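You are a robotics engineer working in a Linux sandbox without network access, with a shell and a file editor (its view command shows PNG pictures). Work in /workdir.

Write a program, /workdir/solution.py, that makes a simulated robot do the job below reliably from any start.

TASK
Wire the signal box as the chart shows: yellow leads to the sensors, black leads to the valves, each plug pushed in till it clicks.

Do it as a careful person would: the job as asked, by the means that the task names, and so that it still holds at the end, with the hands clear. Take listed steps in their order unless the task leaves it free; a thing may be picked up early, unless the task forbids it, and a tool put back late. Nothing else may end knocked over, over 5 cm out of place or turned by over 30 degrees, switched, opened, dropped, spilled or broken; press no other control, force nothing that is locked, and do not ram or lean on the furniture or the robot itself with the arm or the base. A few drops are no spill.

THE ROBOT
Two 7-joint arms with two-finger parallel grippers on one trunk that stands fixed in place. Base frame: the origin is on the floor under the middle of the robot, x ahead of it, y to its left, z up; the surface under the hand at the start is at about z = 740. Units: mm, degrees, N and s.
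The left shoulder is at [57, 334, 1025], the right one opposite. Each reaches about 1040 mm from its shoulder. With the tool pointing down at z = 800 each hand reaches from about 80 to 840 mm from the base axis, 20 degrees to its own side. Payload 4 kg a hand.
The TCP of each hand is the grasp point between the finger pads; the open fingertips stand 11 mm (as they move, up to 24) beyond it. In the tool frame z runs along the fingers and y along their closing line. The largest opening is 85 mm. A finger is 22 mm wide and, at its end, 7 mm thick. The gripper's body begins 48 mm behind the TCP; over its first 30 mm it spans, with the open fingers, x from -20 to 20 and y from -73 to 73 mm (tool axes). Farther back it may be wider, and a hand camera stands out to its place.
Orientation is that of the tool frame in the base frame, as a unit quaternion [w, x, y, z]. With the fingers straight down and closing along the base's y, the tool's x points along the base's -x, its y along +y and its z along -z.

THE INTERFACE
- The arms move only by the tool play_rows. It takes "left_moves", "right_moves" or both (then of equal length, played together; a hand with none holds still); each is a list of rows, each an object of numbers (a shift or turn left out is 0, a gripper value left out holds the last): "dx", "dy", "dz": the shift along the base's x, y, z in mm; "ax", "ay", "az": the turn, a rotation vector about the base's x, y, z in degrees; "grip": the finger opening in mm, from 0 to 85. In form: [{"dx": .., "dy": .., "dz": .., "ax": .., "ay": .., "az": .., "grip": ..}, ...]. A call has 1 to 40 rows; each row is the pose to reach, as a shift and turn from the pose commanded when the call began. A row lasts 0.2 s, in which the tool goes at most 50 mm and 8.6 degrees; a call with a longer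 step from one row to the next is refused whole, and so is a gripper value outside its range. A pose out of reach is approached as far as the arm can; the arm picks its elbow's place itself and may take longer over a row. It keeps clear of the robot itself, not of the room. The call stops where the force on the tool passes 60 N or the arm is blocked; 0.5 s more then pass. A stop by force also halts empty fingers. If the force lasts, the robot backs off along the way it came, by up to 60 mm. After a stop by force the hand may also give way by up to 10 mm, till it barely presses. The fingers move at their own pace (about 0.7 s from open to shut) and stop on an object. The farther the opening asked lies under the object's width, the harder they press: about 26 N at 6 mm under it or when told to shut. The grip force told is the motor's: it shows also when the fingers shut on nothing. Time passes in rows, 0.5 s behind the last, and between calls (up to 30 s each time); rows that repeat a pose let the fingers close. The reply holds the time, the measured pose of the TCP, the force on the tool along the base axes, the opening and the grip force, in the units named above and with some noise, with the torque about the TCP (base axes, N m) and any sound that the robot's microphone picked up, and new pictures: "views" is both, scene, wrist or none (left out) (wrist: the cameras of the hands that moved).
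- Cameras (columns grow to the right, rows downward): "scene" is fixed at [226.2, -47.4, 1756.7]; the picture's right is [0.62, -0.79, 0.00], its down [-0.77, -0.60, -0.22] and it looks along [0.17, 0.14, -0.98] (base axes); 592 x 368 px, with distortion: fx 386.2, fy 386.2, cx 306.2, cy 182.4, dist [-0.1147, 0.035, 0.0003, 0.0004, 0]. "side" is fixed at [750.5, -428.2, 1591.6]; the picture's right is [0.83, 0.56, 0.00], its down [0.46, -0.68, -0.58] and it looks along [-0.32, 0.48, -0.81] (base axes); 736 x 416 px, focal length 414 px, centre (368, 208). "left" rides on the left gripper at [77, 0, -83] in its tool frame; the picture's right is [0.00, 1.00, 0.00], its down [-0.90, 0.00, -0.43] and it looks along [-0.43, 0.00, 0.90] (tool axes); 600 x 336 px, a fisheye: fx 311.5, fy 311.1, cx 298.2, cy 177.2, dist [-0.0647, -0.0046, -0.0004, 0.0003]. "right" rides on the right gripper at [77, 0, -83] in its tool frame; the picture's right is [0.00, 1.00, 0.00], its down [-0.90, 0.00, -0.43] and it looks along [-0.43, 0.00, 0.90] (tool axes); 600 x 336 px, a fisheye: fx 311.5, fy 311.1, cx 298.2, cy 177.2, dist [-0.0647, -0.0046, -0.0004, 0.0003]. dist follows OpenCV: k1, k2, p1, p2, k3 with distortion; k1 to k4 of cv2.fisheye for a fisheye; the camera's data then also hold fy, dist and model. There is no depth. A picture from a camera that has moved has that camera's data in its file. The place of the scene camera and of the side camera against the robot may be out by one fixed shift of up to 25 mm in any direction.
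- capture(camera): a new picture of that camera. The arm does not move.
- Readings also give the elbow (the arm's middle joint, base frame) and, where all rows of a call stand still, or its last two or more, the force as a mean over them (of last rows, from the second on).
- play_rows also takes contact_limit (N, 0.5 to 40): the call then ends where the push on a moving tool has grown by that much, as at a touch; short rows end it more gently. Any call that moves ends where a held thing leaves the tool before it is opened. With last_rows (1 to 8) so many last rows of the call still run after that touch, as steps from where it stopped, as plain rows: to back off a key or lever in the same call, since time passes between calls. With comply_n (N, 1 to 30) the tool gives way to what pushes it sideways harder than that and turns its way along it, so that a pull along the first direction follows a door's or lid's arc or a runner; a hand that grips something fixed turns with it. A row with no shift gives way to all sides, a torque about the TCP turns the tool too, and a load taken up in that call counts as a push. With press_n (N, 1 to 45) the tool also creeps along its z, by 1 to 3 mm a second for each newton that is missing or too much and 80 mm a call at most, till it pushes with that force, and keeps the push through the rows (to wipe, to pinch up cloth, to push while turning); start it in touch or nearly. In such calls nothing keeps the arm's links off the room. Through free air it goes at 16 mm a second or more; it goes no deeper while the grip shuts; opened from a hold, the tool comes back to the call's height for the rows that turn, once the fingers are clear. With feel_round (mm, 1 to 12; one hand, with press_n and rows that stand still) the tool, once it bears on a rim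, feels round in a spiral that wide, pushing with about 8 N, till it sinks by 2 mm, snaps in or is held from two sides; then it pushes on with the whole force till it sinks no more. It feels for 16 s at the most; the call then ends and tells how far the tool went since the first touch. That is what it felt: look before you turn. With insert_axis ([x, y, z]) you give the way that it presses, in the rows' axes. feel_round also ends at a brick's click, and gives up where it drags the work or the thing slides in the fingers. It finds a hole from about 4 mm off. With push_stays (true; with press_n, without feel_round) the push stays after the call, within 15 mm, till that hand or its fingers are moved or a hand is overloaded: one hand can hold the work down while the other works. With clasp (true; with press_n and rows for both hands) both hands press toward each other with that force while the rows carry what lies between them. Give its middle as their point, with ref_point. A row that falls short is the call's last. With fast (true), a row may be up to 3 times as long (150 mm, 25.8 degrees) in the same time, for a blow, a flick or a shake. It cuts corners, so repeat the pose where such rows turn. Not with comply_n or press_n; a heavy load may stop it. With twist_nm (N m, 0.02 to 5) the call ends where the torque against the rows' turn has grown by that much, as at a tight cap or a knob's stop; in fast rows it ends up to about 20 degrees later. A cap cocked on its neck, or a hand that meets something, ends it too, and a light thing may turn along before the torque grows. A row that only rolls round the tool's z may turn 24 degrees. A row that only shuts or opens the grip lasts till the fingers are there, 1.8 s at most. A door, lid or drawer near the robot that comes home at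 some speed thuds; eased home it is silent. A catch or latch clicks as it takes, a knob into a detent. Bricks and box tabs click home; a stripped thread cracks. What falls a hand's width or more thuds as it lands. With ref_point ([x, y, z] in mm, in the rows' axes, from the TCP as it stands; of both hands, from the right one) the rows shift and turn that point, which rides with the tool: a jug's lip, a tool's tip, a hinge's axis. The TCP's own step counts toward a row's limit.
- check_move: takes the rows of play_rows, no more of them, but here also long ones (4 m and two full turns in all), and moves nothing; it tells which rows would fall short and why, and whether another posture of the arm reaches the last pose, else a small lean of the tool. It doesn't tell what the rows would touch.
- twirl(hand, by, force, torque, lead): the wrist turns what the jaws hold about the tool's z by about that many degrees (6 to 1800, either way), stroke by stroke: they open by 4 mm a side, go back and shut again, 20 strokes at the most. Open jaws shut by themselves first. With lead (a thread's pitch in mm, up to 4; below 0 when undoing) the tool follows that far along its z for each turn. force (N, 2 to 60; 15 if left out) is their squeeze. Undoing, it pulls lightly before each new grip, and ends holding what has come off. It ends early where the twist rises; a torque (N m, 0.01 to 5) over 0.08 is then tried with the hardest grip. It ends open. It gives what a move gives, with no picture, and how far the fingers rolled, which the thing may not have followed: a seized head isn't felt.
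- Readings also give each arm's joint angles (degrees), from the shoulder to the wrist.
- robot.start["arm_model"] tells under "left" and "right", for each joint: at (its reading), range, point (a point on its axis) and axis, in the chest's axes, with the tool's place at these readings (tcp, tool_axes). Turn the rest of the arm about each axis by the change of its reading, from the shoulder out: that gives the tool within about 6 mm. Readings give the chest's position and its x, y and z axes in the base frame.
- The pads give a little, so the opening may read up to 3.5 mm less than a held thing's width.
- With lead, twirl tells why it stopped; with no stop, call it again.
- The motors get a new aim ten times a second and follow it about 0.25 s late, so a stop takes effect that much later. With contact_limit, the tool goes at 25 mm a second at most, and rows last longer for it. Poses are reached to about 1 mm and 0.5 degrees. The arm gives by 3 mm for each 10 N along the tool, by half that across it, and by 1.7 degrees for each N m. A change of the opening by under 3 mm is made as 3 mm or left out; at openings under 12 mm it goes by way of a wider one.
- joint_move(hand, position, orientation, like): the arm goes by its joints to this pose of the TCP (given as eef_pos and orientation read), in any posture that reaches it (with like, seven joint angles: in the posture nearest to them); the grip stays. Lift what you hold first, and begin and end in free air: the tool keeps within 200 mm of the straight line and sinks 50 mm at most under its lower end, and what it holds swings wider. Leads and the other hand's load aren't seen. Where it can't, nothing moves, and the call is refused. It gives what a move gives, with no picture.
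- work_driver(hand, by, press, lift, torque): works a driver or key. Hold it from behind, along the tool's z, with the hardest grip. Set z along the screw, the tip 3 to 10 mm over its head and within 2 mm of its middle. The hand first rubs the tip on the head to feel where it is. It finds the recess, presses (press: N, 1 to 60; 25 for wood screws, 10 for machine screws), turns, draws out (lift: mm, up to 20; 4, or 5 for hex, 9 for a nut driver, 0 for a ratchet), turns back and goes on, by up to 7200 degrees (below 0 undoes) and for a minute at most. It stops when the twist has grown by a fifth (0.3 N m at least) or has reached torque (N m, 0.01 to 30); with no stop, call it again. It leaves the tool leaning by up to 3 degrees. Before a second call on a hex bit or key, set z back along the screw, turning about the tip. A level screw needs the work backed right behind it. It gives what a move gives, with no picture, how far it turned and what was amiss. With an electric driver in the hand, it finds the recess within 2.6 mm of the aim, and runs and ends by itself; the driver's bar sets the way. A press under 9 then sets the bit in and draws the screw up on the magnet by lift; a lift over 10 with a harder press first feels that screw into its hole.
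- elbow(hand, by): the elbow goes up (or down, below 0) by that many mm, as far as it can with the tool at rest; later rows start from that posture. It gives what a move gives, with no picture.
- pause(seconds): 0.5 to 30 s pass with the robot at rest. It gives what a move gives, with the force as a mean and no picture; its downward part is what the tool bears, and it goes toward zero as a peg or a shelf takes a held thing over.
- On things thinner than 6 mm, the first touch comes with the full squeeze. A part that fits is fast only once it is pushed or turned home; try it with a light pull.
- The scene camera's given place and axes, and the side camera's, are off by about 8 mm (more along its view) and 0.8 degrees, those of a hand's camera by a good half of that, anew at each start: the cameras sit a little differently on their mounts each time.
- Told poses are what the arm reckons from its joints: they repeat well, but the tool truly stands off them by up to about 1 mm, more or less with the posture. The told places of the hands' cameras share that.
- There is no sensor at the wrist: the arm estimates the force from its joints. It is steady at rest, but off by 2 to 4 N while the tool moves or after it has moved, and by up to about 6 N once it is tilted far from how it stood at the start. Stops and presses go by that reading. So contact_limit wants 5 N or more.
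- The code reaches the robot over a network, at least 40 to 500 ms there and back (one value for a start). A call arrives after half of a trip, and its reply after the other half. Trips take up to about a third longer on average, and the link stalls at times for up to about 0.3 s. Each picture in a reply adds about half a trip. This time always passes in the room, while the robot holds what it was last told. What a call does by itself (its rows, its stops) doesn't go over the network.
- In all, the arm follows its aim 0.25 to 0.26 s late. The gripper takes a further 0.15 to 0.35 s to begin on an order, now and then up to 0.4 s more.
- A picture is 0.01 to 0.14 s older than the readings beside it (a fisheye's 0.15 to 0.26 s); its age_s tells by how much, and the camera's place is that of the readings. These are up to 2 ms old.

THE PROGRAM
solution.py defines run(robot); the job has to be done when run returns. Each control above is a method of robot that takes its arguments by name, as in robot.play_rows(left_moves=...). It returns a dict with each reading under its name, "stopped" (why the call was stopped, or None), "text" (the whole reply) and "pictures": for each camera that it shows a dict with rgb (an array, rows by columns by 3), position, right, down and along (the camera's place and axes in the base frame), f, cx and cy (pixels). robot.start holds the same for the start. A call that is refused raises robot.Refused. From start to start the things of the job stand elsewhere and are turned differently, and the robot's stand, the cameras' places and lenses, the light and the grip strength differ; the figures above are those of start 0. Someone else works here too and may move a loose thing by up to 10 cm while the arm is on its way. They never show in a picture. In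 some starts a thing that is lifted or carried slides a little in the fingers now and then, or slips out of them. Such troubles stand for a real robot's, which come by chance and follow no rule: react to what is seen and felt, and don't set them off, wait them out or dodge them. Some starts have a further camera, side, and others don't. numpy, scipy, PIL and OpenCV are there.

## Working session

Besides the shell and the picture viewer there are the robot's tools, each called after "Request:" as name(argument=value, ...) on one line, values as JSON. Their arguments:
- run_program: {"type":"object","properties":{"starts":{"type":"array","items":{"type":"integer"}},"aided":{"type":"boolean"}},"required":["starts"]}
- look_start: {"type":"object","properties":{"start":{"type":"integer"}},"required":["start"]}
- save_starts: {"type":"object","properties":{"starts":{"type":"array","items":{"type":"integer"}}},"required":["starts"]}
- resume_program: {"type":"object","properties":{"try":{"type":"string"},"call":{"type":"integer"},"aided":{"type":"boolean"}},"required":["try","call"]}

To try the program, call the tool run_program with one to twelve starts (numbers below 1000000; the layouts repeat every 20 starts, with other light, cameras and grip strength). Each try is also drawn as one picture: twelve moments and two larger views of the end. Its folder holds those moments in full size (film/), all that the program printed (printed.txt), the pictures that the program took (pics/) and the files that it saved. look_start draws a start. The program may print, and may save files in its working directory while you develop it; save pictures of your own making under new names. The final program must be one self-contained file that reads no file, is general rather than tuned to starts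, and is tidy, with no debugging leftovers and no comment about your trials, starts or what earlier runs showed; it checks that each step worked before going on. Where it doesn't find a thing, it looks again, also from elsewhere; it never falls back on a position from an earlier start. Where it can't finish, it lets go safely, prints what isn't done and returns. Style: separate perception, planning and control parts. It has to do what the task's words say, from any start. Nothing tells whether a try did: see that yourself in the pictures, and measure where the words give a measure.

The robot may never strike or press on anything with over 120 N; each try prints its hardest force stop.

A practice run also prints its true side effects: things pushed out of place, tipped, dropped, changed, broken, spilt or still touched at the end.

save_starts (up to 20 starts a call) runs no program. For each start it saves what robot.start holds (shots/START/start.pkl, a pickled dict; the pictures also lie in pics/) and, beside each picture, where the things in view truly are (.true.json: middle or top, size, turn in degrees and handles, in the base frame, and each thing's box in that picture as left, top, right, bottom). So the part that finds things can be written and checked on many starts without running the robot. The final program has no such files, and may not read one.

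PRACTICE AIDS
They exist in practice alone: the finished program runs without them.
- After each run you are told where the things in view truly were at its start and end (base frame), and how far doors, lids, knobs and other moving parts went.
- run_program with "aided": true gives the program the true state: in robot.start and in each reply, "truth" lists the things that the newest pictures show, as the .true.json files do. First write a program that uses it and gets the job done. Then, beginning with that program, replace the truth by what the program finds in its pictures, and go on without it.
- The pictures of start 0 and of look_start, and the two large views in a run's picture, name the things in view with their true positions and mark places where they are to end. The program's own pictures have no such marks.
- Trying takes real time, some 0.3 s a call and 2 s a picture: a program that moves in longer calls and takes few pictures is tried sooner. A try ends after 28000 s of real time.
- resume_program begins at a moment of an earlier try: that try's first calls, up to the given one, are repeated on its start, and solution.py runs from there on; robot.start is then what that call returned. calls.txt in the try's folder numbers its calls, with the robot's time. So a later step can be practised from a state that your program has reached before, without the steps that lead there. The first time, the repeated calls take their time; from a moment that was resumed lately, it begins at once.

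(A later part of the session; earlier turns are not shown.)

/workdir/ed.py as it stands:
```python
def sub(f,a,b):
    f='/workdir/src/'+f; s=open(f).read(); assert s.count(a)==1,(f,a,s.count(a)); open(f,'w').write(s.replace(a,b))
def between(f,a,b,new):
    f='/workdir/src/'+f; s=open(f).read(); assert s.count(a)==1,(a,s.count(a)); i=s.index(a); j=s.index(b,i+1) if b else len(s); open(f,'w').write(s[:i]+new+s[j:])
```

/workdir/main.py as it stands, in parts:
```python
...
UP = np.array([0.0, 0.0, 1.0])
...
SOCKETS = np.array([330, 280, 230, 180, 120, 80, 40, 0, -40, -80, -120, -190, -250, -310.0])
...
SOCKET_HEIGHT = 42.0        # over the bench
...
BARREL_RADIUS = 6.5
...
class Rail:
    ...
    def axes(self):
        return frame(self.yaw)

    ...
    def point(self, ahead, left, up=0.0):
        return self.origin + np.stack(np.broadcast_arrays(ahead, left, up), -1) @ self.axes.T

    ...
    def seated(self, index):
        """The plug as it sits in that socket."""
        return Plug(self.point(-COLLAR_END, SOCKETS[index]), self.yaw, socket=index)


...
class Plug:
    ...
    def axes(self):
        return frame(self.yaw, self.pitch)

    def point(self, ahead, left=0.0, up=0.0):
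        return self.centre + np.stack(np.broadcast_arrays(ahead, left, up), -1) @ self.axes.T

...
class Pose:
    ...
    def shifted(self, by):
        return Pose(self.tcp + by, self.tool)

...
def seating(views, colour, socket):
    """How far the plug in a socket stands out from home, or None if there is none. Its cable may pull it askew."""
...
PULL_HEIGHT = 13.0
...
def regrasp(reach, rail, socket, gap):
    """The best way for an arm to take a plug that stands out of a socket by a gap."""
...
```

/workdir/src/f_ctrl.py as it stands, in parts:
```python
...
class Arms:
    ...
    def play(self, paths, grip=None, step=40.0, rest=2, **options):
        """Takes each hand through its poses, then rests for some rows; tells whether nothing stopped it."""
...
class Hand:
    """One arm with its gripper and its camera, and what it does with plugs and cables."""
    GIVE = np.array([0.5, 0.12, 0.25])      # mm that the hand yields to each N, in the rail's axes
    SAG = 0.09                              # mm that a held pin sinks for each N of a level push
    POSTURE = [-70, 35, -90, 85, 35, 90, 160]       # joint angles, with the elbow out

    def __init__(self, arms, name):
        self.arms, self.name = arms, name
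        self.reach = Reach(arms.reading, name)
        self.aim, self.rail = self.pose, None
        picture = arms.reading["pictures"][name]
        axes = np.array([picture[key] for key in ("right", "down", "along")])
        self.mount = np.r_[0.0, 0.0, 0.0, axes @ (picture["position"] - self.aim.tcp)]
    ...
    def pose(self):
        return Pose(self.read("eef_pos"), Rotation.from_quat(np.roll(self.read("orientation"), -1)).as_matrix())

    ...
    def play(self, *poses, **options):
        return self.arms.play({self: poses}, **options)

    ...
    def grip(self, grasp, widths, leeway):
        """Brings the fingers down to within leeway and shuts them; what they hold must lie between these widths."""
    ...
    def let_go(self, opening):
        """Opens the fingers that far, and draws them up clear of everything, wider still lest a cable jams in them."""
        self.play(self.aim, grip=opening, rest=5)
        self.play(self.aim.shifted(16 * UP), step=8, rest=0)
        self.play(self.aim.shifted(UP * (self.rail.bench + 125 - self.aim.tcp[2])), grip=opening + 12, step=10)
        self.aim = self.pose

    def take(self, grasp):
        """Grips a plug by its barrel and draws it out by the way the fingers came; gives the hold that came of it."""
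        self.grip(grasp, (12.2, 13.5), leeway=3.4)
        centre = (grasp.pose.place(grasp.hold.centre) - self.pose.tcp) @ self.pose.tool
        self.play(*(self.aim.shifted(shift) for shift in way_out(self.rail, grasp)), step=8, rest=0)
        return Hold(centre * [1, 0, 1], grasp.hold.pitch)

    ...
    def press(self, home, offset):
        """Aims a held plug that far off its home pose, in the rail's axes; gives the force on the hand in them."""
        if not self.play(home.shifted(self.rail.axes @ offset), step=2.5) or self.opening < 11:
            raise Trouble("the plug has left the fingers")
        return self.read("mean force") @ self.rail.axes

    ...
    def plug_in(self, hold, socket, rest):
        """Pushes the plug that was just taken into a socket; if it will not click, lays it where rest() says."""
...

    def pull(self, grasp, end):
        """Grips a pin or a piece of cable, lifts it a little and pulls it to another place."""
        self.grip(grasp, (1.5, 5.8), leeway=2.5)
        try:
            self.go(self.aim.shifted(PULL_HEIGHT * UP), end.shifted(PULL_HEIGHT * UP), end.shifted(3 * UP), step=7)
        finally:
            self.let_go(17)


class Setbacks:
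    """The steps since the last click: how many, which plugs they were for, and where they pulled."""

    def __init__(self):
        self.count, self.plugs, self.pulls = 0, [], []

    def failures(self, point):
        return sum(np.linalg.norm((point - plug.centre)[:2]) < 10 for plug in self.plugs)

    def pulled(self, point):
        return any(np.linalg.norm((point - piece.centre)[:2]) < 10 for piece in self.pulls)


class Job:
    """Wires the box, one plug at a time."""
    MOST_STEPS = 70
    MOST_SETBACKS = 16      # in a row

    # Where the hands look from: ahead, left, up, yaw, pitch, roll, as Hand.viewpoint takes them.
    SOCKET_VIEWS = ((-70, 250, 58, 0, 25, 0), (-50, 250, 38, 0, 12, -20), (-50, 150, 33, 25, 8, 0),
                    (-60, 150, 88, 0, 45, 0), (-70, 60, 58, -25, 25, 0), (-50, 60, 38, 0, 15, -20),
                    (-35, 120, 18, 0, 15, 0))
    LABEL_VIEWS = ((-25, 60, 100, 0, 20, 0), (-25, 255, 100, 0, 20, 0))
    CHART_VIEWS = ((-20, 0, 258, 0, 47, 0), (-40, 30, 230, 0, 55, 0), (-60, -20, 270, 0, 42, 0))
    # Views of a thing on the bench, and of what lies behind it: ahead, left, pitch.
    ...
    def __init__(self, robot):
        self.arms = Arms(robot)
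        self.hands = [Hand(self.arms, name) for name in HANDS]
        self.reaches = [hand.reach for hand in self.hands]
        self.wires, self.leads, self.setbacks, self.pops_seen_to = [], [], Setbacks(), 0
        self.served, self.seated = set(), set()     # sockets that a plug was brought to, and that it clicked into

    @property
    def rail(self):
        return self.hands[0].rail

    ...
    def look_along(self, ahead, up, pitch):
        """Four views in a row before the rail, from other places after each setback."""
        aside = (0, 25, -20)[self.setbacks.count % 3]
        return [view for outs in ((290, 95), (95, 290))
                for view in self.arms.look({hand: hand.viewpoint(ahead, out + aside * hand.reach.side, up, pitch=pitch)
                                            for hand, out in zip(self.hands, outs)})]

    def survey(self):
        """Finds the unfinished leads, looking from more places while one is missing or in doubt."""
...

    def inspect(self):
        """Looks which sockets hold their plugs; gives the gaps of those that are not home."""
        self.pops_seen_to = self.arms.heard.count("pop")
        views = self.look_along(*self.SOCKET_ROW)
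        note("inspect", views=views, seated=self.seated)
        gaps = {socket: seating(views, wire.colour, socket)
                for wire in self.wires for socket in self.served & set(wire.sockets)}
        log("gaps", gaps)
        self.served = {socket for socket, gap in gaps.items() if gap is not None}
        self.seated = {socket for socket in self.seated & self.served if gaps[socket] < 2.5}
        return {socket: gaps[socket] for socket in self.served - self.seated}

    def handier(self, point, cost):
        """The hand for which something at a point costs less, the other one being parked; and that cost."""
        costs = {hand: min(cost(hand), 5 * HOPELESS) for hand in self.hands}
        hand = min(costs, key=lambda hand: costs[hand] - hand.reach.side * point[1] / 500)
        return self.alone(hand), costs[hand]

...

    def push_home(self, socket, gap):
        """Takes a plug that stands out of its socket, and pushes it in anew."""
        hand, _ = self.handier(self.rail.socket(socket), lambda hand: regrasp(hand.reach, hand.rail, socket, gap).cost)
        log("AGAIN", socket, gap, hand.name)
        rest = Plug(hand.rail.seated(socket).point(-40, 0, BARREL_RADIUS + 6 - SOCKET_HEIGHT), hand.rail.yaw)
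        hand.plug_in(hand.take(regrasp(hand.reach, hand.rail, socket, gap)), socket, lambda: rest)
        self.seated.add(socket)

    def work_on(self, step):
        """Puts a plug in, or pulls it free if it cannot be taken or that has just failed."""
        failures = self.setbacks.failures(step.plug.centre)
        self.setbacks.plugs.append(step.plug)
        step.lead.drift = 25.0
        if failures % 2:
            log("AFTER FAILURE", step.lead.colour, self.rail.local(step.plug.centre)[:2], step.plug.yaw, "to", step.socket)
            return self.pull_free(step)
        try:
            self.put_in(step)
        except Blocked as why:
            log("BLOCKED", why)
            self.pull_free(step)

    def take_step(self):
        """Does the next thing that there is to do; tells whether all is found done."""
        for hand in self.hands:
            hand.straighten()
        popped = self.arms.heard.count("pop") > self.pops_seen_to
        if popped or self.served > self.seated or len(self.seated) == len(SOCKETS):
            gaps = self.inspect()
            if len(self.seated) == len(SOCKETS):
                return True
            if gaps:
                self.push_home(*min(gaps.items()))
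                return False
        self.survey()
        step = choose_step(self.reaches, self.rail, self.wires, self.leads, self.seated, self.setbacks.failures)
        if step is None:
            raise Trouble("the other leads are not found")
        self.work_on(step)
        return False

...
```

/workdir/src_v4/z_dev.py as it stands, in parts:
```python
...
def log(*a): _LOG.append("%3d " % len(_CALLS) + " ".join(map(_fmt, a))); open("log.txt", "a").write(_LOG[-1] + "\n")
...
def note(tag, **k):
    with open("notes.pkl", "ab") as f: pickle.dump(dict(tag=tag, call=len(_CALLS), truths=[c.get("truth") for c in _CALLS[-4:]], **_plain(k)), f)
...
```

View /workdir/tmp/a.png

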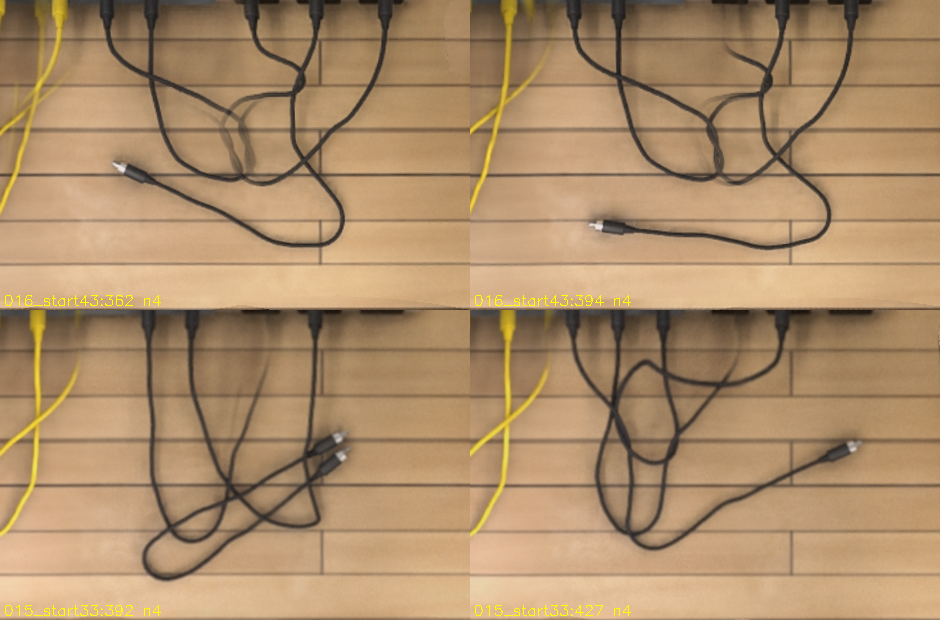

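```bash
cd /workdir && python - <<'EOF'
from ed import *
sub('f_ctrl.py','''    POSTURE = [''','''    BARREL_WIDTHS, CABLE_WIDTHS = (12.2, 13.5), (1.5, 5.8)          # the openings that they are held with
    POSTURE = [''')
sub('f_ctrl.py','self.grip(grasp, (12.2, 13.5), leeway=3.4)','self.grip(grasp, self.BARREL_WIDTHS, leeway=3.4)')
between('f_ctrl.py','    def pull(self, grasp, end):','class Setbacks','''    def press_home(self, grasp, gap):
        """Grips a seated plug that a tug has drawn out by a small gap, and presses it back."""
        self.grip(grasp, self.BARREL_WIDTHS, leeway=3.4)
        home, push = self.aim.shifted(gap * self.rail.axes[:, 0]), 14.0
        try:
            force = self.press(home, push * np.array([self.GIVE[0], 0, self.SAG]))
            log("pressed", (self.pose.tcp - home.tcp) @ self.rail.axes, force)
            self.press(home, np.zeros(3))
        finally:
            self.let_go(22)

    def pull(self, grasp, end):
        """Grips a pin or a piece of cable and pulls it to another place, but not so hard that a plug pops out."""
        self.grip(grasp, self.CABLE_WIDTHS, leeway=2.5)
        try:
            self.play(self.aim.shifted(PULL_HEIGHT * UP), end.shifted(PULL_HEIGHT * UP), end.shifted(3 * UP),
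                      step=4, contact_limit=7)
        finally:
            self.let_go(17)


''')
between('f_ctrl.py','    def inspect(self):','    def handier','''    def inspect(self):
        """Looks which sockets hold their plugs; gives how far each of these stands out."""
        self.pops_seen_to = self.arms.heard.count("pop")
        views = self.look_along(*self.SOCKET_ROW)
        note("inspect", views=views, seated=self.seated)
        gaps = {socket: seating(views, wire.colour, socket)
                for wire in self.wires for socket in self.served & set(wire.sockets)}
        log("gaps", {s: g if g is None else float(g) for s, g in gaps.items()})
        self.served = {socket for socket, gap in gaps.items() if gap is not None}
        self.seated = {socket for socket in self.seated & self.served if gaps[socket] < 3}
        return {socket: gaps[socket] for socket in self.served}

''')
between('f_ctrl.py','    def push_home(self, socket, gap):','    def work_on','''    def reseat(self, socket, gap):
        """Presses a plug home that stands out of its socket; if it has not clicked, pushes it in anew."""
        hand, _ = self.handier(self.rail.socket(socket), lambda hand: regrasp(hand.reach, hand.rail, socket, gap).cost)
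        grasp = regrasp(hand.reach, hand.rail, socket, gap)
        log("AGAIN", socket, gap, hand.name)
        if socket in self.seated:
            self.pressed.add(socket)
            hand.press_home(grasp, gap)
        else:
            rest = Plug(hand.rail.seated(socket).point(-40, 0, BARREL_RADIUS + 6 - SOCKET_HEIGHT), hand.rail.yaw)
            hand.plug_in(hand.take(grasp), socket, lambda: rest)
            self.seated.add(socket)

''')
between('f_ctrl.py','''        popped = self.arms.heard.count("pop") > self.pops_seen_to''','''        self.survey()
''','''        popped = self.arms.heard.count("pop") > self.pops_seen_to
        if popped or self.served > self.seated or len(self.seated) == len(SOCKETS):
            gaps = self.inspect()
            complete, proud = len(self.seated) == len(SOCKETS), self.served - self.seated
            if complete:
                proud = {socket for socket in self.seated - self.pressed if gaps[socket] > 0}
            for socket in sorted(proud):
                self.reseat(socket, gaps[socket])
            if complete or proud:
                return not proud
''')
sub('f_ctrl.py','''        self.served, self.seated = set(), set()     # sockets that a plug was brought to, and that it clicked into
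''','''        # The sockets that a plug was brought to, that it clicked into, and in which it was pressed once more.
        self.served, self.seated, self.pressed = set(), set(), set()
''')
sub('f_ctrl.py','''    MOST_STEPS = 70
    MOST_SETBACKS = 16 ''','''    MOST_STEPS = 90
    MOST_SETBACKS = 20 ''')
EOF
sh build.sh && sed -n '/def take_step/,$p' src/f_ctrl.py
```

```text
    def take_step(self):
        """Does the next thing that there is to do; tells whether all is found done."""
        for hand in self.hands:
            hand.straighten()
        popped = self.arms.heard.count("pop") > self.pops_seen_to
        if popped or self.served > self.seated or len(self.seated) == len(SOCKETS):
            gaps = self.inspect()
            complete, proud = len(self.seated) == len(SOCKETS), self.served - self.seated
            if complete:
                proud = {socket for socket in self.seated - self.pressed if gaps[socket] > 0}
            for socket in sorted(proud):
                self.reseat(socket, gaps[socket])
            if complete or proud:
                return not proud
        self.survey()
        step = choose_step(self.reaches, self.rail, self.wires, self.leads, self.seated, self.setbacks.failures)
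        if step is None:
            raise Trouble("the other leads are not found")
        self.work_on(step)
        return False

    def wire_up(self):
        for _ in range(self.MOST_STEPS):
            before, last_trouble = set(self.seated), None
            try:
                if self.take_step():
                    return
            except Trouble as trouble:
                log("TROUBLE", trouble)
                last_trouble = trouble
            self.setbacks.count += 1
            if self.seated - before:
                self.setbacks = Setbacks()
            elif self.setbacks.count > self.MOST_SETBACKS:
                break
        raise last_trouble or Trouble("too many steps have gone wrong")

    def do(self):
        try:
            self.prepare()
            self.wire_up()
        except Trouble as trouble:
            print(f"Giving up: {trouble}.")
        for hand in self.hands:
            hand.park()
        empty = sorted(set(range(len(SOCKETS))) - self.seated)
        if empty:
            print("Not done: no plug is home in these sockets, counted from the left:", [index + 1 for index in empty])
        else:
            print("All leads are wired as the chart shows.")


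def run(robot):
    Job(robot).do()
```

```bash
cd /workdir && rm -rf src_v5 && cp -r src src_v5
```

```text
(no output)
```

Request:
run_program(starts=[1002,2005,3008,4010,5011,6012,7014,8015,9017,10004,11013,12007], aided=true)

```text
start 1002: the program ran to its end; ended at 1079 s after 373 calls; force stops 0; side effects: none; picture: runs/017_start1002/film.png
truly, at the start (base frame, mm): yellow lead middle [455.0, 306.0, 743.0]; yellow plug middle [581.0, 298.0, 746.0], turned -105.0 degrees; yellow plug middle [568.0, 250.0, 746.0], turned -105.0 degrees; yellow lead middle [454.0, 133.0, 743.0]; yellow plug middle [571.0, 178.0, 746.0], turned -80.0 degrees; yellow plug middle [580.0, 129.0, 746.0], turned -80.0 degrees; yellow lead middle [515.0, -9.0, 743.0]; yellow plug middle [604.0, 80.0, 746.0], turned -56.0 degrees; yellow plug middle [632.0, 39.0, 746.0], turned -56.0 degrees; yellow lead middle [452.0, -132.0, 743.0]; yellow plug middle [536.0, -53.0, 746.0], turned -66.0 degrees; yellow plug middle [582.0, -90.0, 746.0], turned -67.0 degrees; black lead middle [440.0, -176.0, 745.0]; black plug middle [565.0, -154.0, 746.0], turned -85.0 degrees; black plug middle [562.0, -195.0, 746.0], turned -90.0 degrees; black lead middle [521.0, -244.0, 743.0]
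truly, at the end (base frame, mm): yellow lead middle [561.0, 144.0, 766.0]; yellow plug middle [667.0, 270.0, 782.0], turned -90.0 degrees; yellow plug middle [667.0, 20.0, 782.0], turned -90.0 degrees; yellow lead middle [567.0, 80.0, 766.0]; yellow plug middle [667.0, 220.0, 782.0], turned -89.0 degrees; yellow plug middle [667.0, -60.0, 782.0], turned -91.0 degrees; yellow lead middle [547.0, 114.0, 760.0]; yellow plug middle [667.0, 170.0, 782.0], turned -90.0 degrees; yellow plug middle [667.0, 60.0, 782.0], turned -90.0 degrees; yellow lead middle [547.0, 53.0, 764.0]; yellow plug middle [667.0, 120.0, 782.0], turned -90.0 degrees; yellow plug middle [667.0, -20.0, 782.0], turned -90.0 degrees; black lead middle [547.0, -245.0, 763.0]; black plug middle [667.0, -180.0, 782.0], turned -90.0 degrees; black plug middle [667.0, -310.0, 782.0], turned -90.0 degrees; black lead middle [546.0, -197.0, 762.0]
All leads are wired as the chart shows.
time 1079.2 snaps 14 blocked 1 pops 0 troubles 0

start 2005: the program ran to its end; ended at 2376 s after 751 calls; force stops 0; side effects: none; picture: runs/017_start2005/film.png
truly, at the start (base frame, mm): yellow lead middle [410.0, 342.0, 743.0]; yellow plug middle [513.0, 416.0, 746.0], turned -64.0 degrees; yellow plug middle [532.0, 370.0, 746.0], turned -71.0 degrees; yellow lead middle [417.0, 266.0, 744.0]; yellow plug middle [539.0, 297.0, 746.0], turned -84.0 degrees; yellow plug middle [542.0, 247.0, 746.0], turned -88.0 degrees; yellow lead middle [344.0, 198.0, 743.0]; yellow plug middle [470.0, 216.0, 746.0], turned -93.0 degrees; yellow plug middle [467.0, 166.0, 746.0], turned -93.0 degrees; yellow lead middle [416.0, 119.0, 744.0]; yellow plug middle [542.0, 152.0, 746.0], turned -85.0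 degrees; yellow plug middle [536.0, 105.0, 747.0], turned -84.0 degrees; black lead middle [419.0, 56.0, 744.0]; black plug middle [540.0, 65.0, 746.0], turned -100.0 degrees; black plug middle [542.0, 14.0, 746.0], turned -96.0 degrees; black lead middle [375.0, -40.0, 743.0]
truly, at the end (base frame, mm): yellow lead middle [469.0, 240.0, 768.0]; yellow plug middle [566.0, 370.0, 783.0], turned -89.0 degrees; yellow plug middle [567.0, 91.0, 782.0], turned -92.0 degrees; yellow lead middle [447.0, 261.0, 759.0]; yellow plug middle [566.0, 320.0, 782.0], turned -89.0 degrees; yellow plug middle [567.0, 210.0, 782.0], turned -90.0 degrees; yellow lead middle [461.0, 286.0, 764.0]; yellow plug middle [567.0, 420.0, 782.0], turned -89.0 degrees; yellow plug middle [567.0, 170.0, 782.0], turned -90.0 degrees; yellow lead middle [456.0, 165.0, 761.0]; yellow plug middle [566.0, 269.0, 782.0], turned -87.0 degrees; yellow plug middle [566.0, 129.0, 782.0], turned -88.0 degrees; black lead middle [509.0, 35.0, 767.0]; black plug middle [567.0, 11.0, 746.0], turned -134.0 degrees; black plug middle [567.0, -100.0, 782.0], turned -91.0 degrees; black lead middle [447.0, -95.0, 761.0]
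Giving up: the plug cannot be pulled anywhere.
Not done: no plug is home in these sockets, counted from the left: [10]
time 2375.5 snaps 14 blocked 16 pops 1 troubles 24

start 3008: the program ran to its end; ended at 1671 s after 566 calls; force stops 0; side effects: none; picture: runs/017_start3008/film.png
truly, at the start (base frame, mm): yellow lead middle [566.0, 298.0, 743.0]; yellow plug middle [688.0, 264.0, 746.0], turned -117.0 degrees; yellow plug middle [666.0, 220.0, 746.0], turned -117.0 degrees; yellow lead middle [438.0, 67.0, 743.0]; yellow plug middle [558.0, 102.0, 747.0], turned -80.0 degrees; yellow plug middle [565.0, 41.0, 746.0], turned -95.0 degrees; yellow lead middle [576.0, 113.0, 743.0]; yellow plug middle [700.0, 138.0, 746.0], turned -86.0 degrees; yellow plug middle [701.0, 99.0, 746.0], turned -84.0 degrees; yellow lead middle [545.0, -4.0, 743.0]; yellow plug middle [671.0, 0.0, 746.0], turned -100.0 degrees; yellow plug middle [663.0, -49.0, 746.0], turned -100.0 degrees; black lead middle [561.0, -163.0, 744.0]; black plug middle [673.0, -104.0, 746.0], turned -75.0 degrees; black plug middle [687.0, -153.0, 746.0], turned -74.0 degrees; black lead middle [480.0, -199.0, 746.0]
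truly, at the end (base frame, mm): yellow lead middle [610.0, 146.0, 767.0]; yellow plug middle [717.0, 270.0, 782.0], turned -90.0 degrees; yellow plug middle [717.0, 20.0, 782.0], turned -90.0 degrees; yellow lead middle [618.0, 77.0, 768.0]; yellow plug middle [717.0, 220.0, 782.0], turned -90.0 degrees; yellow plug middle [716.0, -60.0, 782.0], turned -89.0 degrees; yellow lead middle [597.0, 116.0, 760.0]; yellow plug middle [717.0, 170.0, 782.0], turned -90.0 degrees; yellow plug middle [717.0, 60.0, 782.0], turned -90.0 degrees; yellow lead middle [598.0, 53.0, 761.0]; yellow plug middle [717.0, 120.0, 782.0], turned -90.0 degrees; yellow plug middle [716.0, -20.0, 782.0], turned -90.0 degrees; black lead middle [628.0, -196.0, 762.0]; black plug middle [717.0, -180.0, 782.0], turned -90.0 degrees; black plug middle [717.0, -310.0, 782.0], turned -90.0 degrees; black lead middle [606.0, -196.0, 764.0]
All leads are wired as the chart shows.
time 1670.9 snaps 15 blocked 4 pops 1 troubles 2

start 4010: the program ran to its end; ended at 1129 s after 403 calls; force stops 0; side effects: none; picture: runs/017_start4010/film.png
truly, at the start (base frame, mm): yellow lead middle [487.0, 209.0, 743.0]; yellow plug middle [588.0, 284.0, 746.0], turned -62.0 degrees; yellow plug middle [609.0, 240.0, 746.0], turned -70.0 degrees; yellow lead middle [411.0, 121.0, 743.0]; yellow plug middle [533.0, 143.0, 746.0], turned -90.0 degrees; yellow plug middle [537.0, 91.0, 746.0], turned -96.0 degrees; yellow lead middle [518.0, 101.0, 744.0]; yellow plug middle [642.0, 104.0, 746.0], turned -96.0 degrees; yellow plug middle [639.0, 68.0, 746.0], turned -97.0 degrees; yellow lead middle [459.0, -59.0, 743.0]; yellow plug middle [581.0, -24.0, 746.0], turned -85.0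 degrees; yellow plug middle [585.0, -74.0, 746.0], turned -85.0 degrees; black lead middle [433.0, -126.0, 743.0]; black plug middle [559.0, -118.0, 746.0], turned -98.0 degrees; black plug middle [553.0, -168.0, 746.0], turned -98.0 degrees; black lead middle [500.0, -222.0, 743.0]
truly, at the end (base frame, mm): yellow lead middle [548.0, 129.0, 763.0]; yellow plug middle [667.0, 170.0, 782.0], turned -89.0 degrees; yellow plug middle [667.0, 60.0, 782.0], turned -90.0 degrees; yellow lead middle [563.0, 126.0, 765.0]; yellow plug middle [666.0, 269.0, 781.0], turned -87.0 degrees; yellow plug middle [667.0, 20.0, 782.0], turned -90.0 degrees; yellow lead middle [552.0, 60.0, 766.0]; yellow plug middle [667.0, 120.0, 782.0], turned -89.0 degrees; yellow plug middle [667.0, -20.0, 782.0], turned -91.0 degrees; yellow lead middle [567.0, 82.0, 767.0]; yellow plug middle [667.0, 220.0, 782.0], turned -89.0 degrees; yellow plug middle [667.0, -60.0, 782.0], turned -90.0 degrees; black lead middle [565.0, -236.0, 766.0]; black plug middle [667.0, -100.0, 782.0], turned -89.0 degrees; black plug middle [667.0, -370.0, 782.0], turned -91.0 degrees; black lead middle [547.0, -192.0, 760.0]
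All leads are wired as the chart shows.
time 1128.5 snaps 14 blocked 1 pops 0 troubles 0

start 5011: the program ran to its end; ended at 1066 s after 410 calls; force stops 0; side effects: none; picture: runs/017_start5011/film.png
truly, at the start (base frame, mm): yellow lead middle [397.0, 406.0, 743.0]; yellow plug middle [521.0, 380.0, 746.0], turned -113.0 degrees; yellow plug middle [501.0, 334.0, 746.0], turned -117.0 degrees; yellow lead middle [463.0, 303.0, 743.0]; yellow plug middle [581.0, 257.0, 746.0], turned -123.0 degrees; yellow plug middle [554.0, 215.0, 746.0], turned -123.0 degrees; yellow lead middle [474.0, 132.0, 743.0]; yellow plug middle [599.0, 149.0, 746.0], turned -94.0 degrees; yellow plug middle [596.0, 99.0, 746.0], turned -94.0 degrees; yellow lead middle [436.0, 26.0, 743.0]; yellow plug middle [561.0, 47.0, 746.0], turned -92.0 degrees; yellow plug middle [560.0, -3.0, 746.0], turned -92.0 degrees; black lead middle [436.0, -89.0, 743.0]; black plug middle [555.0, -52.0, 746.0], turned -81.0 degrees; black plug middle [563.0, -102.0, 746.0], turned -82.0 degrees; black lead middle [378.0, -225.0, 745.0]
truly, at the end (base frame, mm): yellow lead middle [511.0, 244.0, 763.0]; yellow plug middle [617.0, 370.0, 782.0], turned -90.0 degrees; yellow plug middle [617.0, 120.0, 782.0], turned -90.0 degrees; yellow lead middle [499.0, 155.0, 759.0]; yellow plug middle [617.0, 220.0, 782.0], turned -90.0 degrees; yellow plug middle [617.0, 80.0, 782.0], turned -90.0 degrees; yellow lead middle [524.0, 184.0, 765.0]; yellow plug middle [617.0, 320.0, 782.0], turned -89.0 degrees; yellow plug middle [617.0, 40.0, 782.0], turned -90.0 degrees; yellow lead middle [496.0, 216.0, 763.0]; yellow plug middle [616.0, 270.0, 782.0], turned -90.0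 degrees; yellow plug middle [617.0, 160.0, 782.0], turned -90.0 degrees; black lead middle [498.0, -134.0, 763.0]; black plug middle [617.0, -80.0, 782.0], turned -90.0 degrees; black plug middle [617.0, -210.0, 782.0], turned -90.0 degrees; black lead middle [498.0, -114.0, 763.0]
All leads are wired as the chart shows.
time 1065.9 snaps 14 blocked 1 pops 0 troubles 0

start 6012: the program ran to its end; ended at 961 s after 346 calls; force stops 0; side effects: none; picture: runs/017_start6012/film.png
truly, at the start (base frame, mm): yellow lead middle [406.0, 306.0, 743.0]; yellow plug middle [524.0, 351.0, 746.0], turned -80.0 degrees; yellow plug middle [532.0, 302.0, 746.0], turned -80.0 degrees; yellow lead middle [317.0, 125.0, 744.0]; yellow plug middle [442.0, 147.0, 746.0], turned -90.0 degrees; yellow plug middle [441.0, 98.0, 746.0], turned -91.0 degrees; yellow lead middle [407.0, 151.0, 743.0]; yellow plug middle [533.0, 165.0, 746.0], turned -95.0 degrees; yellow plug middle [529.0, 115.0, 746.0], turned -95.0 degrees; yellow lead middle [389.0, 60.0, 743.0]; yellow plug middle [514.0, 82.0, 746.0], turned -91.0 degrees; yellow plug middle [513.0, 32.0, 746.0], turned -91.0 degrees; black lead middle [339.0, -174.0, 745.0]; black plug middle [438.0, -93.0, 747.0], turned -58.0 degrees; black plug middle [459.0, -137.0, 747.0], turned -62.0 degrees; black lead middle [415.0, -174.0, 744.0]
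truly, at the end (base frame, mm): yellow lead middle [460.0, 196.0, 768.0]; yellow plug middle [567.0, 320.0, 782.0], turned -90.0 degrees; yellow plug middle [567.0, 70.0, 782.0], turned -90.0 degrees; yellow lead middle [466.0, 130.0, 769.0]; yellow plug middle [567.0, 270.0, 782.0], turned -89.0 degrees; yellow plug middle [567.0, -10.0, 782.0], turned -91.0 degrees; yellow lead middle [446.0, 161.0, 760.0]; yellow plug middle [566.0, 220.0, 782.0], turned -90.0 degrees; yellow plug middle [567.0, 110.0, 782.0], turned -90.0 degrees; yellow lead middle [448.0, 102.0, 761.0]; yellow plug middle [567.0, 170.0, 782.0], turned -90.0 degrees; yellow plug middle [567.0, 30.0, 782.0], turned -90.0 degrees; black lead middle [465.0, -184.0, 765.0]; black plug middle [567.0, -50.0, 782.0], turned -90.0 degrees; black plug middle [567.0, -320.0, 782.0], turned -91.0 degrees; black lead middle [446.0, -143.0, 762.0]
All leads are wired as the chart shows.
time 960.7 snaps 14 blocked 1 pops 0 troubles 0

start 7014: the program ran to its end; ended at 1119 s after 366 calls; force stops 0; side effects: none; picture: runs/017_start7014/film.png
truly, at the start (base frame, mm): yellow lead middle [480.0, 212.0, 746.0]; yellow plug middle [584.0, 272.0, 746.0], turned -76.0 degrees; yellow plug middle [609.0, 233.0, 747.0], turned -73.0 degrees; yellow lead middle [512.0, 188.0, 744.0]; yellow plug middle [636.0, 155.0, 746.0], turned -111.0 degrees; yellow plug middle [609.0, 110.0, 746.0], turned -118.0 degrees; yellow lead middle [571.0, 70.0, 743.0]; yellow plug middle [698.0, 71.0, 746.0], turned -101.0 degrees; yellow plug middle [688.0, 22.0, 746.0], turned -101.0 degrees; yellow lead middle [521.0, -82.0, 743.0]; yellow plug middle [644.0, -47.0, 746.0], turned -84.0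 degrees; yellow plug middle [645.0, -97.0, 746.0], turned -88.0 degrees; black lead middle [542.0, -159.0, 743.0]; black plug middle [663.0, -137.0, 746.0], turned -89.0 degrees; black plug middle [668.0, -187.0, 746.0], turned -93.0 degrees; black lead middle [485.0, -309.0, 743.0]
truly, at the end (base frame, mm): yellow lead middle [611.0, 143.0, 765.0]; yellow plug middle [717.0, 270.0, 782.0], turned -90.0 degrees; yellow plug middle [717.0, 20.0, 782.0], turned -90.0 degrees; yellow lead middle [620.0, 80.0, 767.0]; yellow plug middle [717.0, 220.0, 782.0], turned -90.0 degrees; yellow plug middle [717.0, -60.0, 782.0], turned -90.0 degrees; yellow lead middle [596.0, 113.0, 760.0]; yellow plug middle [716.0, 170.0, 782.0], turned -90.0 degrees; yellow plug middle [717.0, 60.0, 782.0], turned -90.0 degrees; yellow lead middle [597.0, 53.0, 764.0]; yellow plug middle [717.0, 120.0, 782.0], turned -90.0 degrees; yellow plug middle [717.0, -20.0, 782.0], turned -90.0 degrees; black lead middle [597.0, -243.0, 763.0]; black plug middle [717.0, -180.0, 782.0], turned -90.0 degrees; black plug middle [717.0, -310.0, 782.0], turned -90.0 degrees; black lead middle [596.0, -197.0, 762.0]
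All leads are wired as the chart shows.
time 1118.6 snaps 14 blocked 1 pops 0 troubles 0

start 8015: the program ran to its end; ended at 1244 s after 421 calls; force stops 0; side effects: none; picture: runs/017_start8015/film.png
truly, at the start (base frame, mm): yellow lead middle [521.0, 392.0, 743.0]; yellow plug middle [641.0, 351.0, 746.0], turned -120.0 degrees; yellow plug middle [616.0, 308.0, 746.0], turned -120.0 degrees; yellow lead middle [572.0, 184.0, 743.0]; yellow plug middle [685.0, 241.0, 746.0], turned -74.0 degrees; yellow plug middle [698.0, 193.0, 746.0], turned -74.0 degrees; yellow lead middle [509.0, 85.0, 743.0]; yellow plug middle [620.0, 123.0, 746.0], turned -90.0 degrees; yellow plug middle [643.0, 72.0, 746.0], turned -88.0 degrees; yellow lead middle [507.0, 81.0, 746.0]; yellow plug middle [622.0, 20.0, 747.0], turned -126.0 degrees; yellow plug middle [584.0, -16.0, 746.0], turned -127.0 degrees; black lead middle [563.0, -81.0, 743.0]; black plug middle [690.0, -84.0, 746.0], turned -103.0 degrees; black plug middle [678.0, -132.0, 746.0], turned -103.0 degrees; black lead middle [476.0, -198.0, 743.0]
truly, at the end (base frame, mm): yellow lead middle [611.0, 195.0, 766.0]; yellow plug middle [717.0, 320.0, 782.0], turned -90.0 degrees; yellow plug middle [717.0, 70.0, 782.0], turned -91.0 degrees; yellow lead middle [601.0, 119.0, 762.0]; yellow plug middle [717.0, 170.0, 782.0], turned -90.0 degrees; yellow plug middle [717.0, 30.0, 781.0], turned -91.0 degrees; yellow lead middle [598.0, 148.0, 761.0]; yellow plug middle [717.0, 220.0, 782.0], turned -90.0 degrees; yellow plug middle [717.0, 110.0, 782.0], turned -90.0 degrees; yellow lead middle [616.0, 130.0, 770.0]; yellow plug middle [717.0, 270.0, 782.0], turned -90.0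 degrees; yellow plug middle [717.0, -10.0, 782.0], turned -90.0 degrees; black lead middle [615.0, -184.0, 765.0]; black plug middle [717.0, -50.0, 782.0], turned -90.0 degrees; black plug middle [717.0, -320.0, 782.0], turned -90.0 degrees; black lead middle [597.0, -194.0, 761.0]
All leads are wired as the chart shows.
time 1244.1 snaps 14 blocked 2 pops 0 troubles 0

start 9017: the program ran to its end; ended at 1215 s after 436 calls; force stops 0; side effects: none; picture: runs/017_start9017/film.png
truly, at the start (base frame, mm): yellow lead middle [491.0, 261.0, 743.0]; yellow plug middle [594.0, 332.0, 746.0], turned -68.0 degrees; yellow plug middle [617.0, 287.0, 746.0], turned -70.0 degrees; yellow lead middle [423.0, 182.0, 745.0]; yellow plug middle [548.0, 190.0, 746.0], turned 95.0 degrees; yellow plug middle [533.0, 140.0, 747.0], turned 62.0 degrees; yellow lead middle [502.0, 77.0, 743.0]; yellow plug middle [624.0, 110.0, 746.0], turned -86.0 degrees; yellow plug middle [628.0, 60.0, 746.0], turned -86.0 degrees; yellow lead middle [516.0, -51.0, 743.0]; yellow plug middle [631.0, 1.0, 746.0], turned -77.0 degrees; yellow plug middle [642.0, -48.0, 746.0], turned -77.0 degrees; black lead middle [446.0, -157.0, 744.0]; black plug middle [566.0, -103.0, 746.0], turned -73.0 degrees; black plug middle [564.0, -147.0, 746.0], turned -72.0 degrees; black lead middle [421.0, -213.0, 744.0]
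truly, at the end (base frame, mm): yellow lead middle [561.0, 193.0, 764.0]; yellow plug middle [667.0, 320.0, 782.0], turned -90.0 degrees; yellow plug middle [667.0, 70.0, 782.0], turned -91.0 degrees; yellow lead middle [561.0, 106.0, 764.0]; yellow plug middle [667.0, 170.0, 782.0], turned 90.0 degrees; yellow plug middle [666.0, 31.0, 782.0], turned 87.0 degrees; yellow lead middle [546.0, 169.0, 764.0]; yellow plug middle [667.0, 220.0, 782.0], turned -90.0 degrees; yellow plug middle [667.0, 110.0, 782.0], turned -90.0 degrees; yellow lead middle [569.0, 125.0, 771.0]; yellow plug middle [667.0, 270.0, 782.0], turned -90.0 degrees; yellow plug middle [667.0, -10.0, 782.0], turned -90.0 degrees; black lead middle [548.0, -209.0, 765.0]; black plug middle [667.0, -130.0, 782.0], turned -90.0 degrees; black plug middle [667.0, -260.0, 782.0], turned -90.0 degrees; black lead middle [546.0, -143.0, 763.0]
All leads are wired as the chart shows.
time 1215.2 snaps 14 blocked 2 pops 0 troubles 1

start 10004: the program ran to its end; ended at 1513 s after 503 calls; force stops 0; side effects: none; picture: runs/017_start10004/film.png
truly, at the start (base frame, mm): yellow lead middle [539.0, 344.0, 743.0]; yellow plug middle [659.0, 303.0, 746.0], turned -120.0 degrees; yellow plug middle [633.0, 260.0, 746.0], turned -120.0 degrees; yellow lead middle [521.0, 91.0, 744.0]; yellow plug middle [611.0, 179.0, 746.0], turned -58.0 degrees; yellow plug middle [636.0, 141.0, 747.0], turned -59.0 degrees; yellow lead middle [561.0, 109.0, 746.0]; yellow plug middle [677.0, 101.0, 747.0], turned 97.0 degrees; yellow plug middle [675.0, 56.0, 746.0], turned 60.0 degrees; yellow lead middle [547.0, -77.0, 743.0]; yellow plug middle [658.0, -15.0, 746.0], turned -72.0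 degrees; yellow plug middle [673.0, -63.0, 746.0], turned -72.0 degrees; black lead middle [551.0, -202.0, 744.0]; black plug middle [643.0, -106.0, 746.0], turned -54.0 degrees; black plug middle [661.0, -156.0, 746.0], turned -51.0 degrees; black lead middle [474.0, -305.0, 744.0]
truly, at the end (base frame, mm): yellow lead middle [596.0, 107.0, 763.0]; yellow plug middle [717.0, 170.0, 782.0], turned -90.0 degrees; yellow plug middle [717.0, 60.0, 782.0], turned -90.0 degrees; yellow lead middle [613.0, 131.0, 765.0]; yellow plug middle [717.0, 270.0, 782.0], turned -90.0 degrees; yellow plug middle [717.0, 20.0, 782.0], turned -90.0 degrees; yellow lead middle [602.0, 66.0, 764.0]; yellow plug middle [717.0, 120.0, 783.0], turned -90.0 degrees; yellow plug middle [717.0, -20.0, 782.0], turned -91.0 degrees; yellow lead middle [616.0, 81.0, 769.0]; yellow plug middle [717.0, 220.0, 782.0], turned -90.0 degrees; yellow plug middle [717.0, -60.0, 782.0], turned -90.0 degrees; black lead middle [600.0, -241.0, 758.0]; black plug middle [717.0, -180.0, 782.0], turned -90.0 degrees; black plug middle [717.0, -310.0, 781.0], turned -90.0 degrees; black lead middle [614.0, -171.0, 769.0]
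All leads are wired as the chart shows.
time 1513.2 snaps 14 blocked 2 pops 0 troubles 2

start 11013: the program ran to its end; ended at 1692 s after 555 calls; force stops 0; side effects: none; picture: runs/017_start11013/film.png
truly, at the start (base frame, mm): yellow lead middle [525.0, 488.0, 743.0]; yellow plug middle [647.0, 453.0, 746.0], turned -117.0 degrees; yellow plug middle [624.0, 408.0, 746.0], turned -117.0 degrees; yellow lead middle [455.0, 238.0, 743.0]; yellow plug middle [550.0, 321.0, 746.0], turned -60.0 degrees; yellow plug middle [575.0, 278.0, 746.0], turned -60.0 degrees; yellow lead middle [498.0, 156.0, 743.0]; yellow plug middle [606.0, 222.0, 746.0], turned -70.0 degrees; yellow plug middle [623.0, 175.0, 746.0], turned -70.0 degrees; yellow lead middle [470.0, 36.0, 745.0]; yellow plug middle [561.0, 124.0, 746.0], turned -58.0 degrees; yellow plug middle [588.0, 80.0, 747.0], turned -55.0 degrees; black lead middle [492.0, 23.0, 744.0]; black plug middle [618.0, 7.0, 746.0], turned -104.0 degrees; black plug middle [603.0, -34.0, 746.0], turned -106.0 degrees; black lead middle [456.0, -107.0, 744.0]
truly, at the end (base frame, mm): yellow lead middle [561.0, 297.0, 766.0]; yellow plug middle [667.0, 420.0, 782.0], turned -90.0 degrees; yellow plug middle [667.0, 170.0, 782.0], turned -90.0 degrees; yellow lead middle [547.0, 264.0, 759.0]; yellow plug middle [667.0, 320.0, 782.0], turned -90.0 degrees; yellow plug middle [667.0, 210.0, 782.0], turned -90.0 degrees; yellow lead middle [567.0, 230.0, 767.0]; yellow plug middle [667.0, 370.0, 782.0], turned -89.0 degrees; yellow plug middle [667.0, 90.0, 782.0], turned -91.0 degrees; yellow lead middle [550.0, 183.0, 761.0]; yellow plug middle [667.0, 270.0, 782.0], turned -90.0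 degrees; yellow plug middle [667.0, 130.0, 781.0], turned -90.0 degrees; black lead middle [547.0, -37.0, 762.0]; black plug middle [667.0, 10.0, 782.0], turned -90.0 degrees; black plug middle [667.0, -100.0, 782.0], turned -90.0 degrees; black lead middle [548.0, -91.0, 760.0]
All leads are wired as the chart shows.
time 1692.3 snaps 14 blocked 4 pops 0 troubles 2

start 12007: the program ran to its end; ended at 1742 s after 562 calls; force stops 0; side effects: none; picture: runs/017_start12007/film.png
truly, at the start (base frame, mm): yellow lead middle [515.0, 282.0, 743.0]; yellow plug middle [640.0, 300.0, 746.0], turned -93.0 degrees; yellow plug middle [637.0, 250.0, 746.0], turned -93.0 degrees; yellow lead middle [405.0, 91.0, 744.0]; yellow plug middle [529.0, 97.0, 746.0], turned -99.0 degrees; yellow plug middle [527.0, 64.0, 746.0], turned -94.0 degrees; yellow lead middle [476.0, 63.0, 743.0]; yellow plug middle [608.0, 57.0, 746.0], turned -105.0 degrees; yellow plug middle [584.0, 11.0, 746.0], turned -95.0 degrees; yellow lead middle [512.0, -56.0, 743.0]; yellow plug middle [637.0, -37.0, 746.0], turned -93.0 degrees; yellow plug middle [634.0, -87.0, 746.0], turned -93.0 degrees; black lead middle [422.0, -124.0, 743.0]; black plug middle [548.0, -115.0, 746.0], turned -98.0 degrees; black plug middle [541.0, -165.0, 746.0], turned -98.0 degrees; black lead middle [455.0, -263.0, 745.0]
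truly, at the end (base frame, mm): yellow lead middle [572.0, 149.0, 766.0]; yellow plug middle [667.0, 270.0, 782.0], turned -90.0 degrees; yellow plug middle [667.0, 20.0, 782.0], turned -90.0 degrees; yellow lead middle [551.0, 125.0, 756.0]; yellow plug middle [667.0, 170.0, 782.0], turned -90.0 degrees; yellow plug middle [667.0, 60.0, 782.0], turned -91.0 degrees; yellow lead middle [566.0, 81.0, 768.0]; yellow plug middle [666.0, 220.0, 782.0], turned -90.0 degrees; yellow plug middle [667.0, -60.0, 782.0], turned -90.0 degrees; yellow lead middle [549.0, 55.0, 760.0]; yellow plug middle [667.0, 120.0, 782.0], turned -90.0 degrees; yellow plug middle [667.0, -20.0, 782.0], turned -90.0 degrees; black lead middle [546.0, -195.0, 763.0]; black plug middle [667.0, -140.0, 782.0], turned -90.0 degrees; black plug middle [667.0, -250.0, 782.0], turned -90.0 degrees; black lead middle [558.0, -243.0, 765.0]
All leads are wired as the chart shows.
time 1741.9 snaps 14 blocked 5 pops 0 troubles 1
```

```bash
cd /workdir; ls; wc -l src/*.py; ls runs | tail -15
```

```text
__pycache__
audit.py
build.sh
caltest.py
cl.py
cv.py
dev.py
ed.py
exp
griptest.py
ih.py
lib.py
main.py
meas.py
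meas2.py
meas3.py
mk.sh
mkres.py
pairs.py
pf.py
pics
railtest.py
runs
shots
show.py
solution.py
src
src_v1
src_v2
src_v3
src_v4
src_v5
start0
summ.py
sv.py
t1.py
t10.py
t11.py
t12.py
t13.py
t14.py
t15.py
t16.py
t17.py
t18.py
t19.py
t2.py
t20.py
t21.py
t22.py
t23.py
t24.py
t25.py
t26.py
t27.py
t28.py
t29.py
t3.py
t30.py
t31.py
t32.py
t33.py
t34.py
t35.py
t36.py
t37.py
t38.py
t4.py
t5.py
t6.py
t7.py
t8.py
t9.py
tmp
up.py
  216 src/a_base.py
  211 src/b_view.py
   89 src/c_chart.py
  350 src/d_leads.py
  350 src/e_plan.py
  524 src/f_ctrl.py
   36 src/z_dev.py
 1776 total
016_start47
016_start49
016_start53
017_start10004
017_start1002
017_start11013
017_start12007
017_start2005
017_start3008
017_start4010
017_start5011
017_start6012
017_start7014
017_start8015
017_start9017
```

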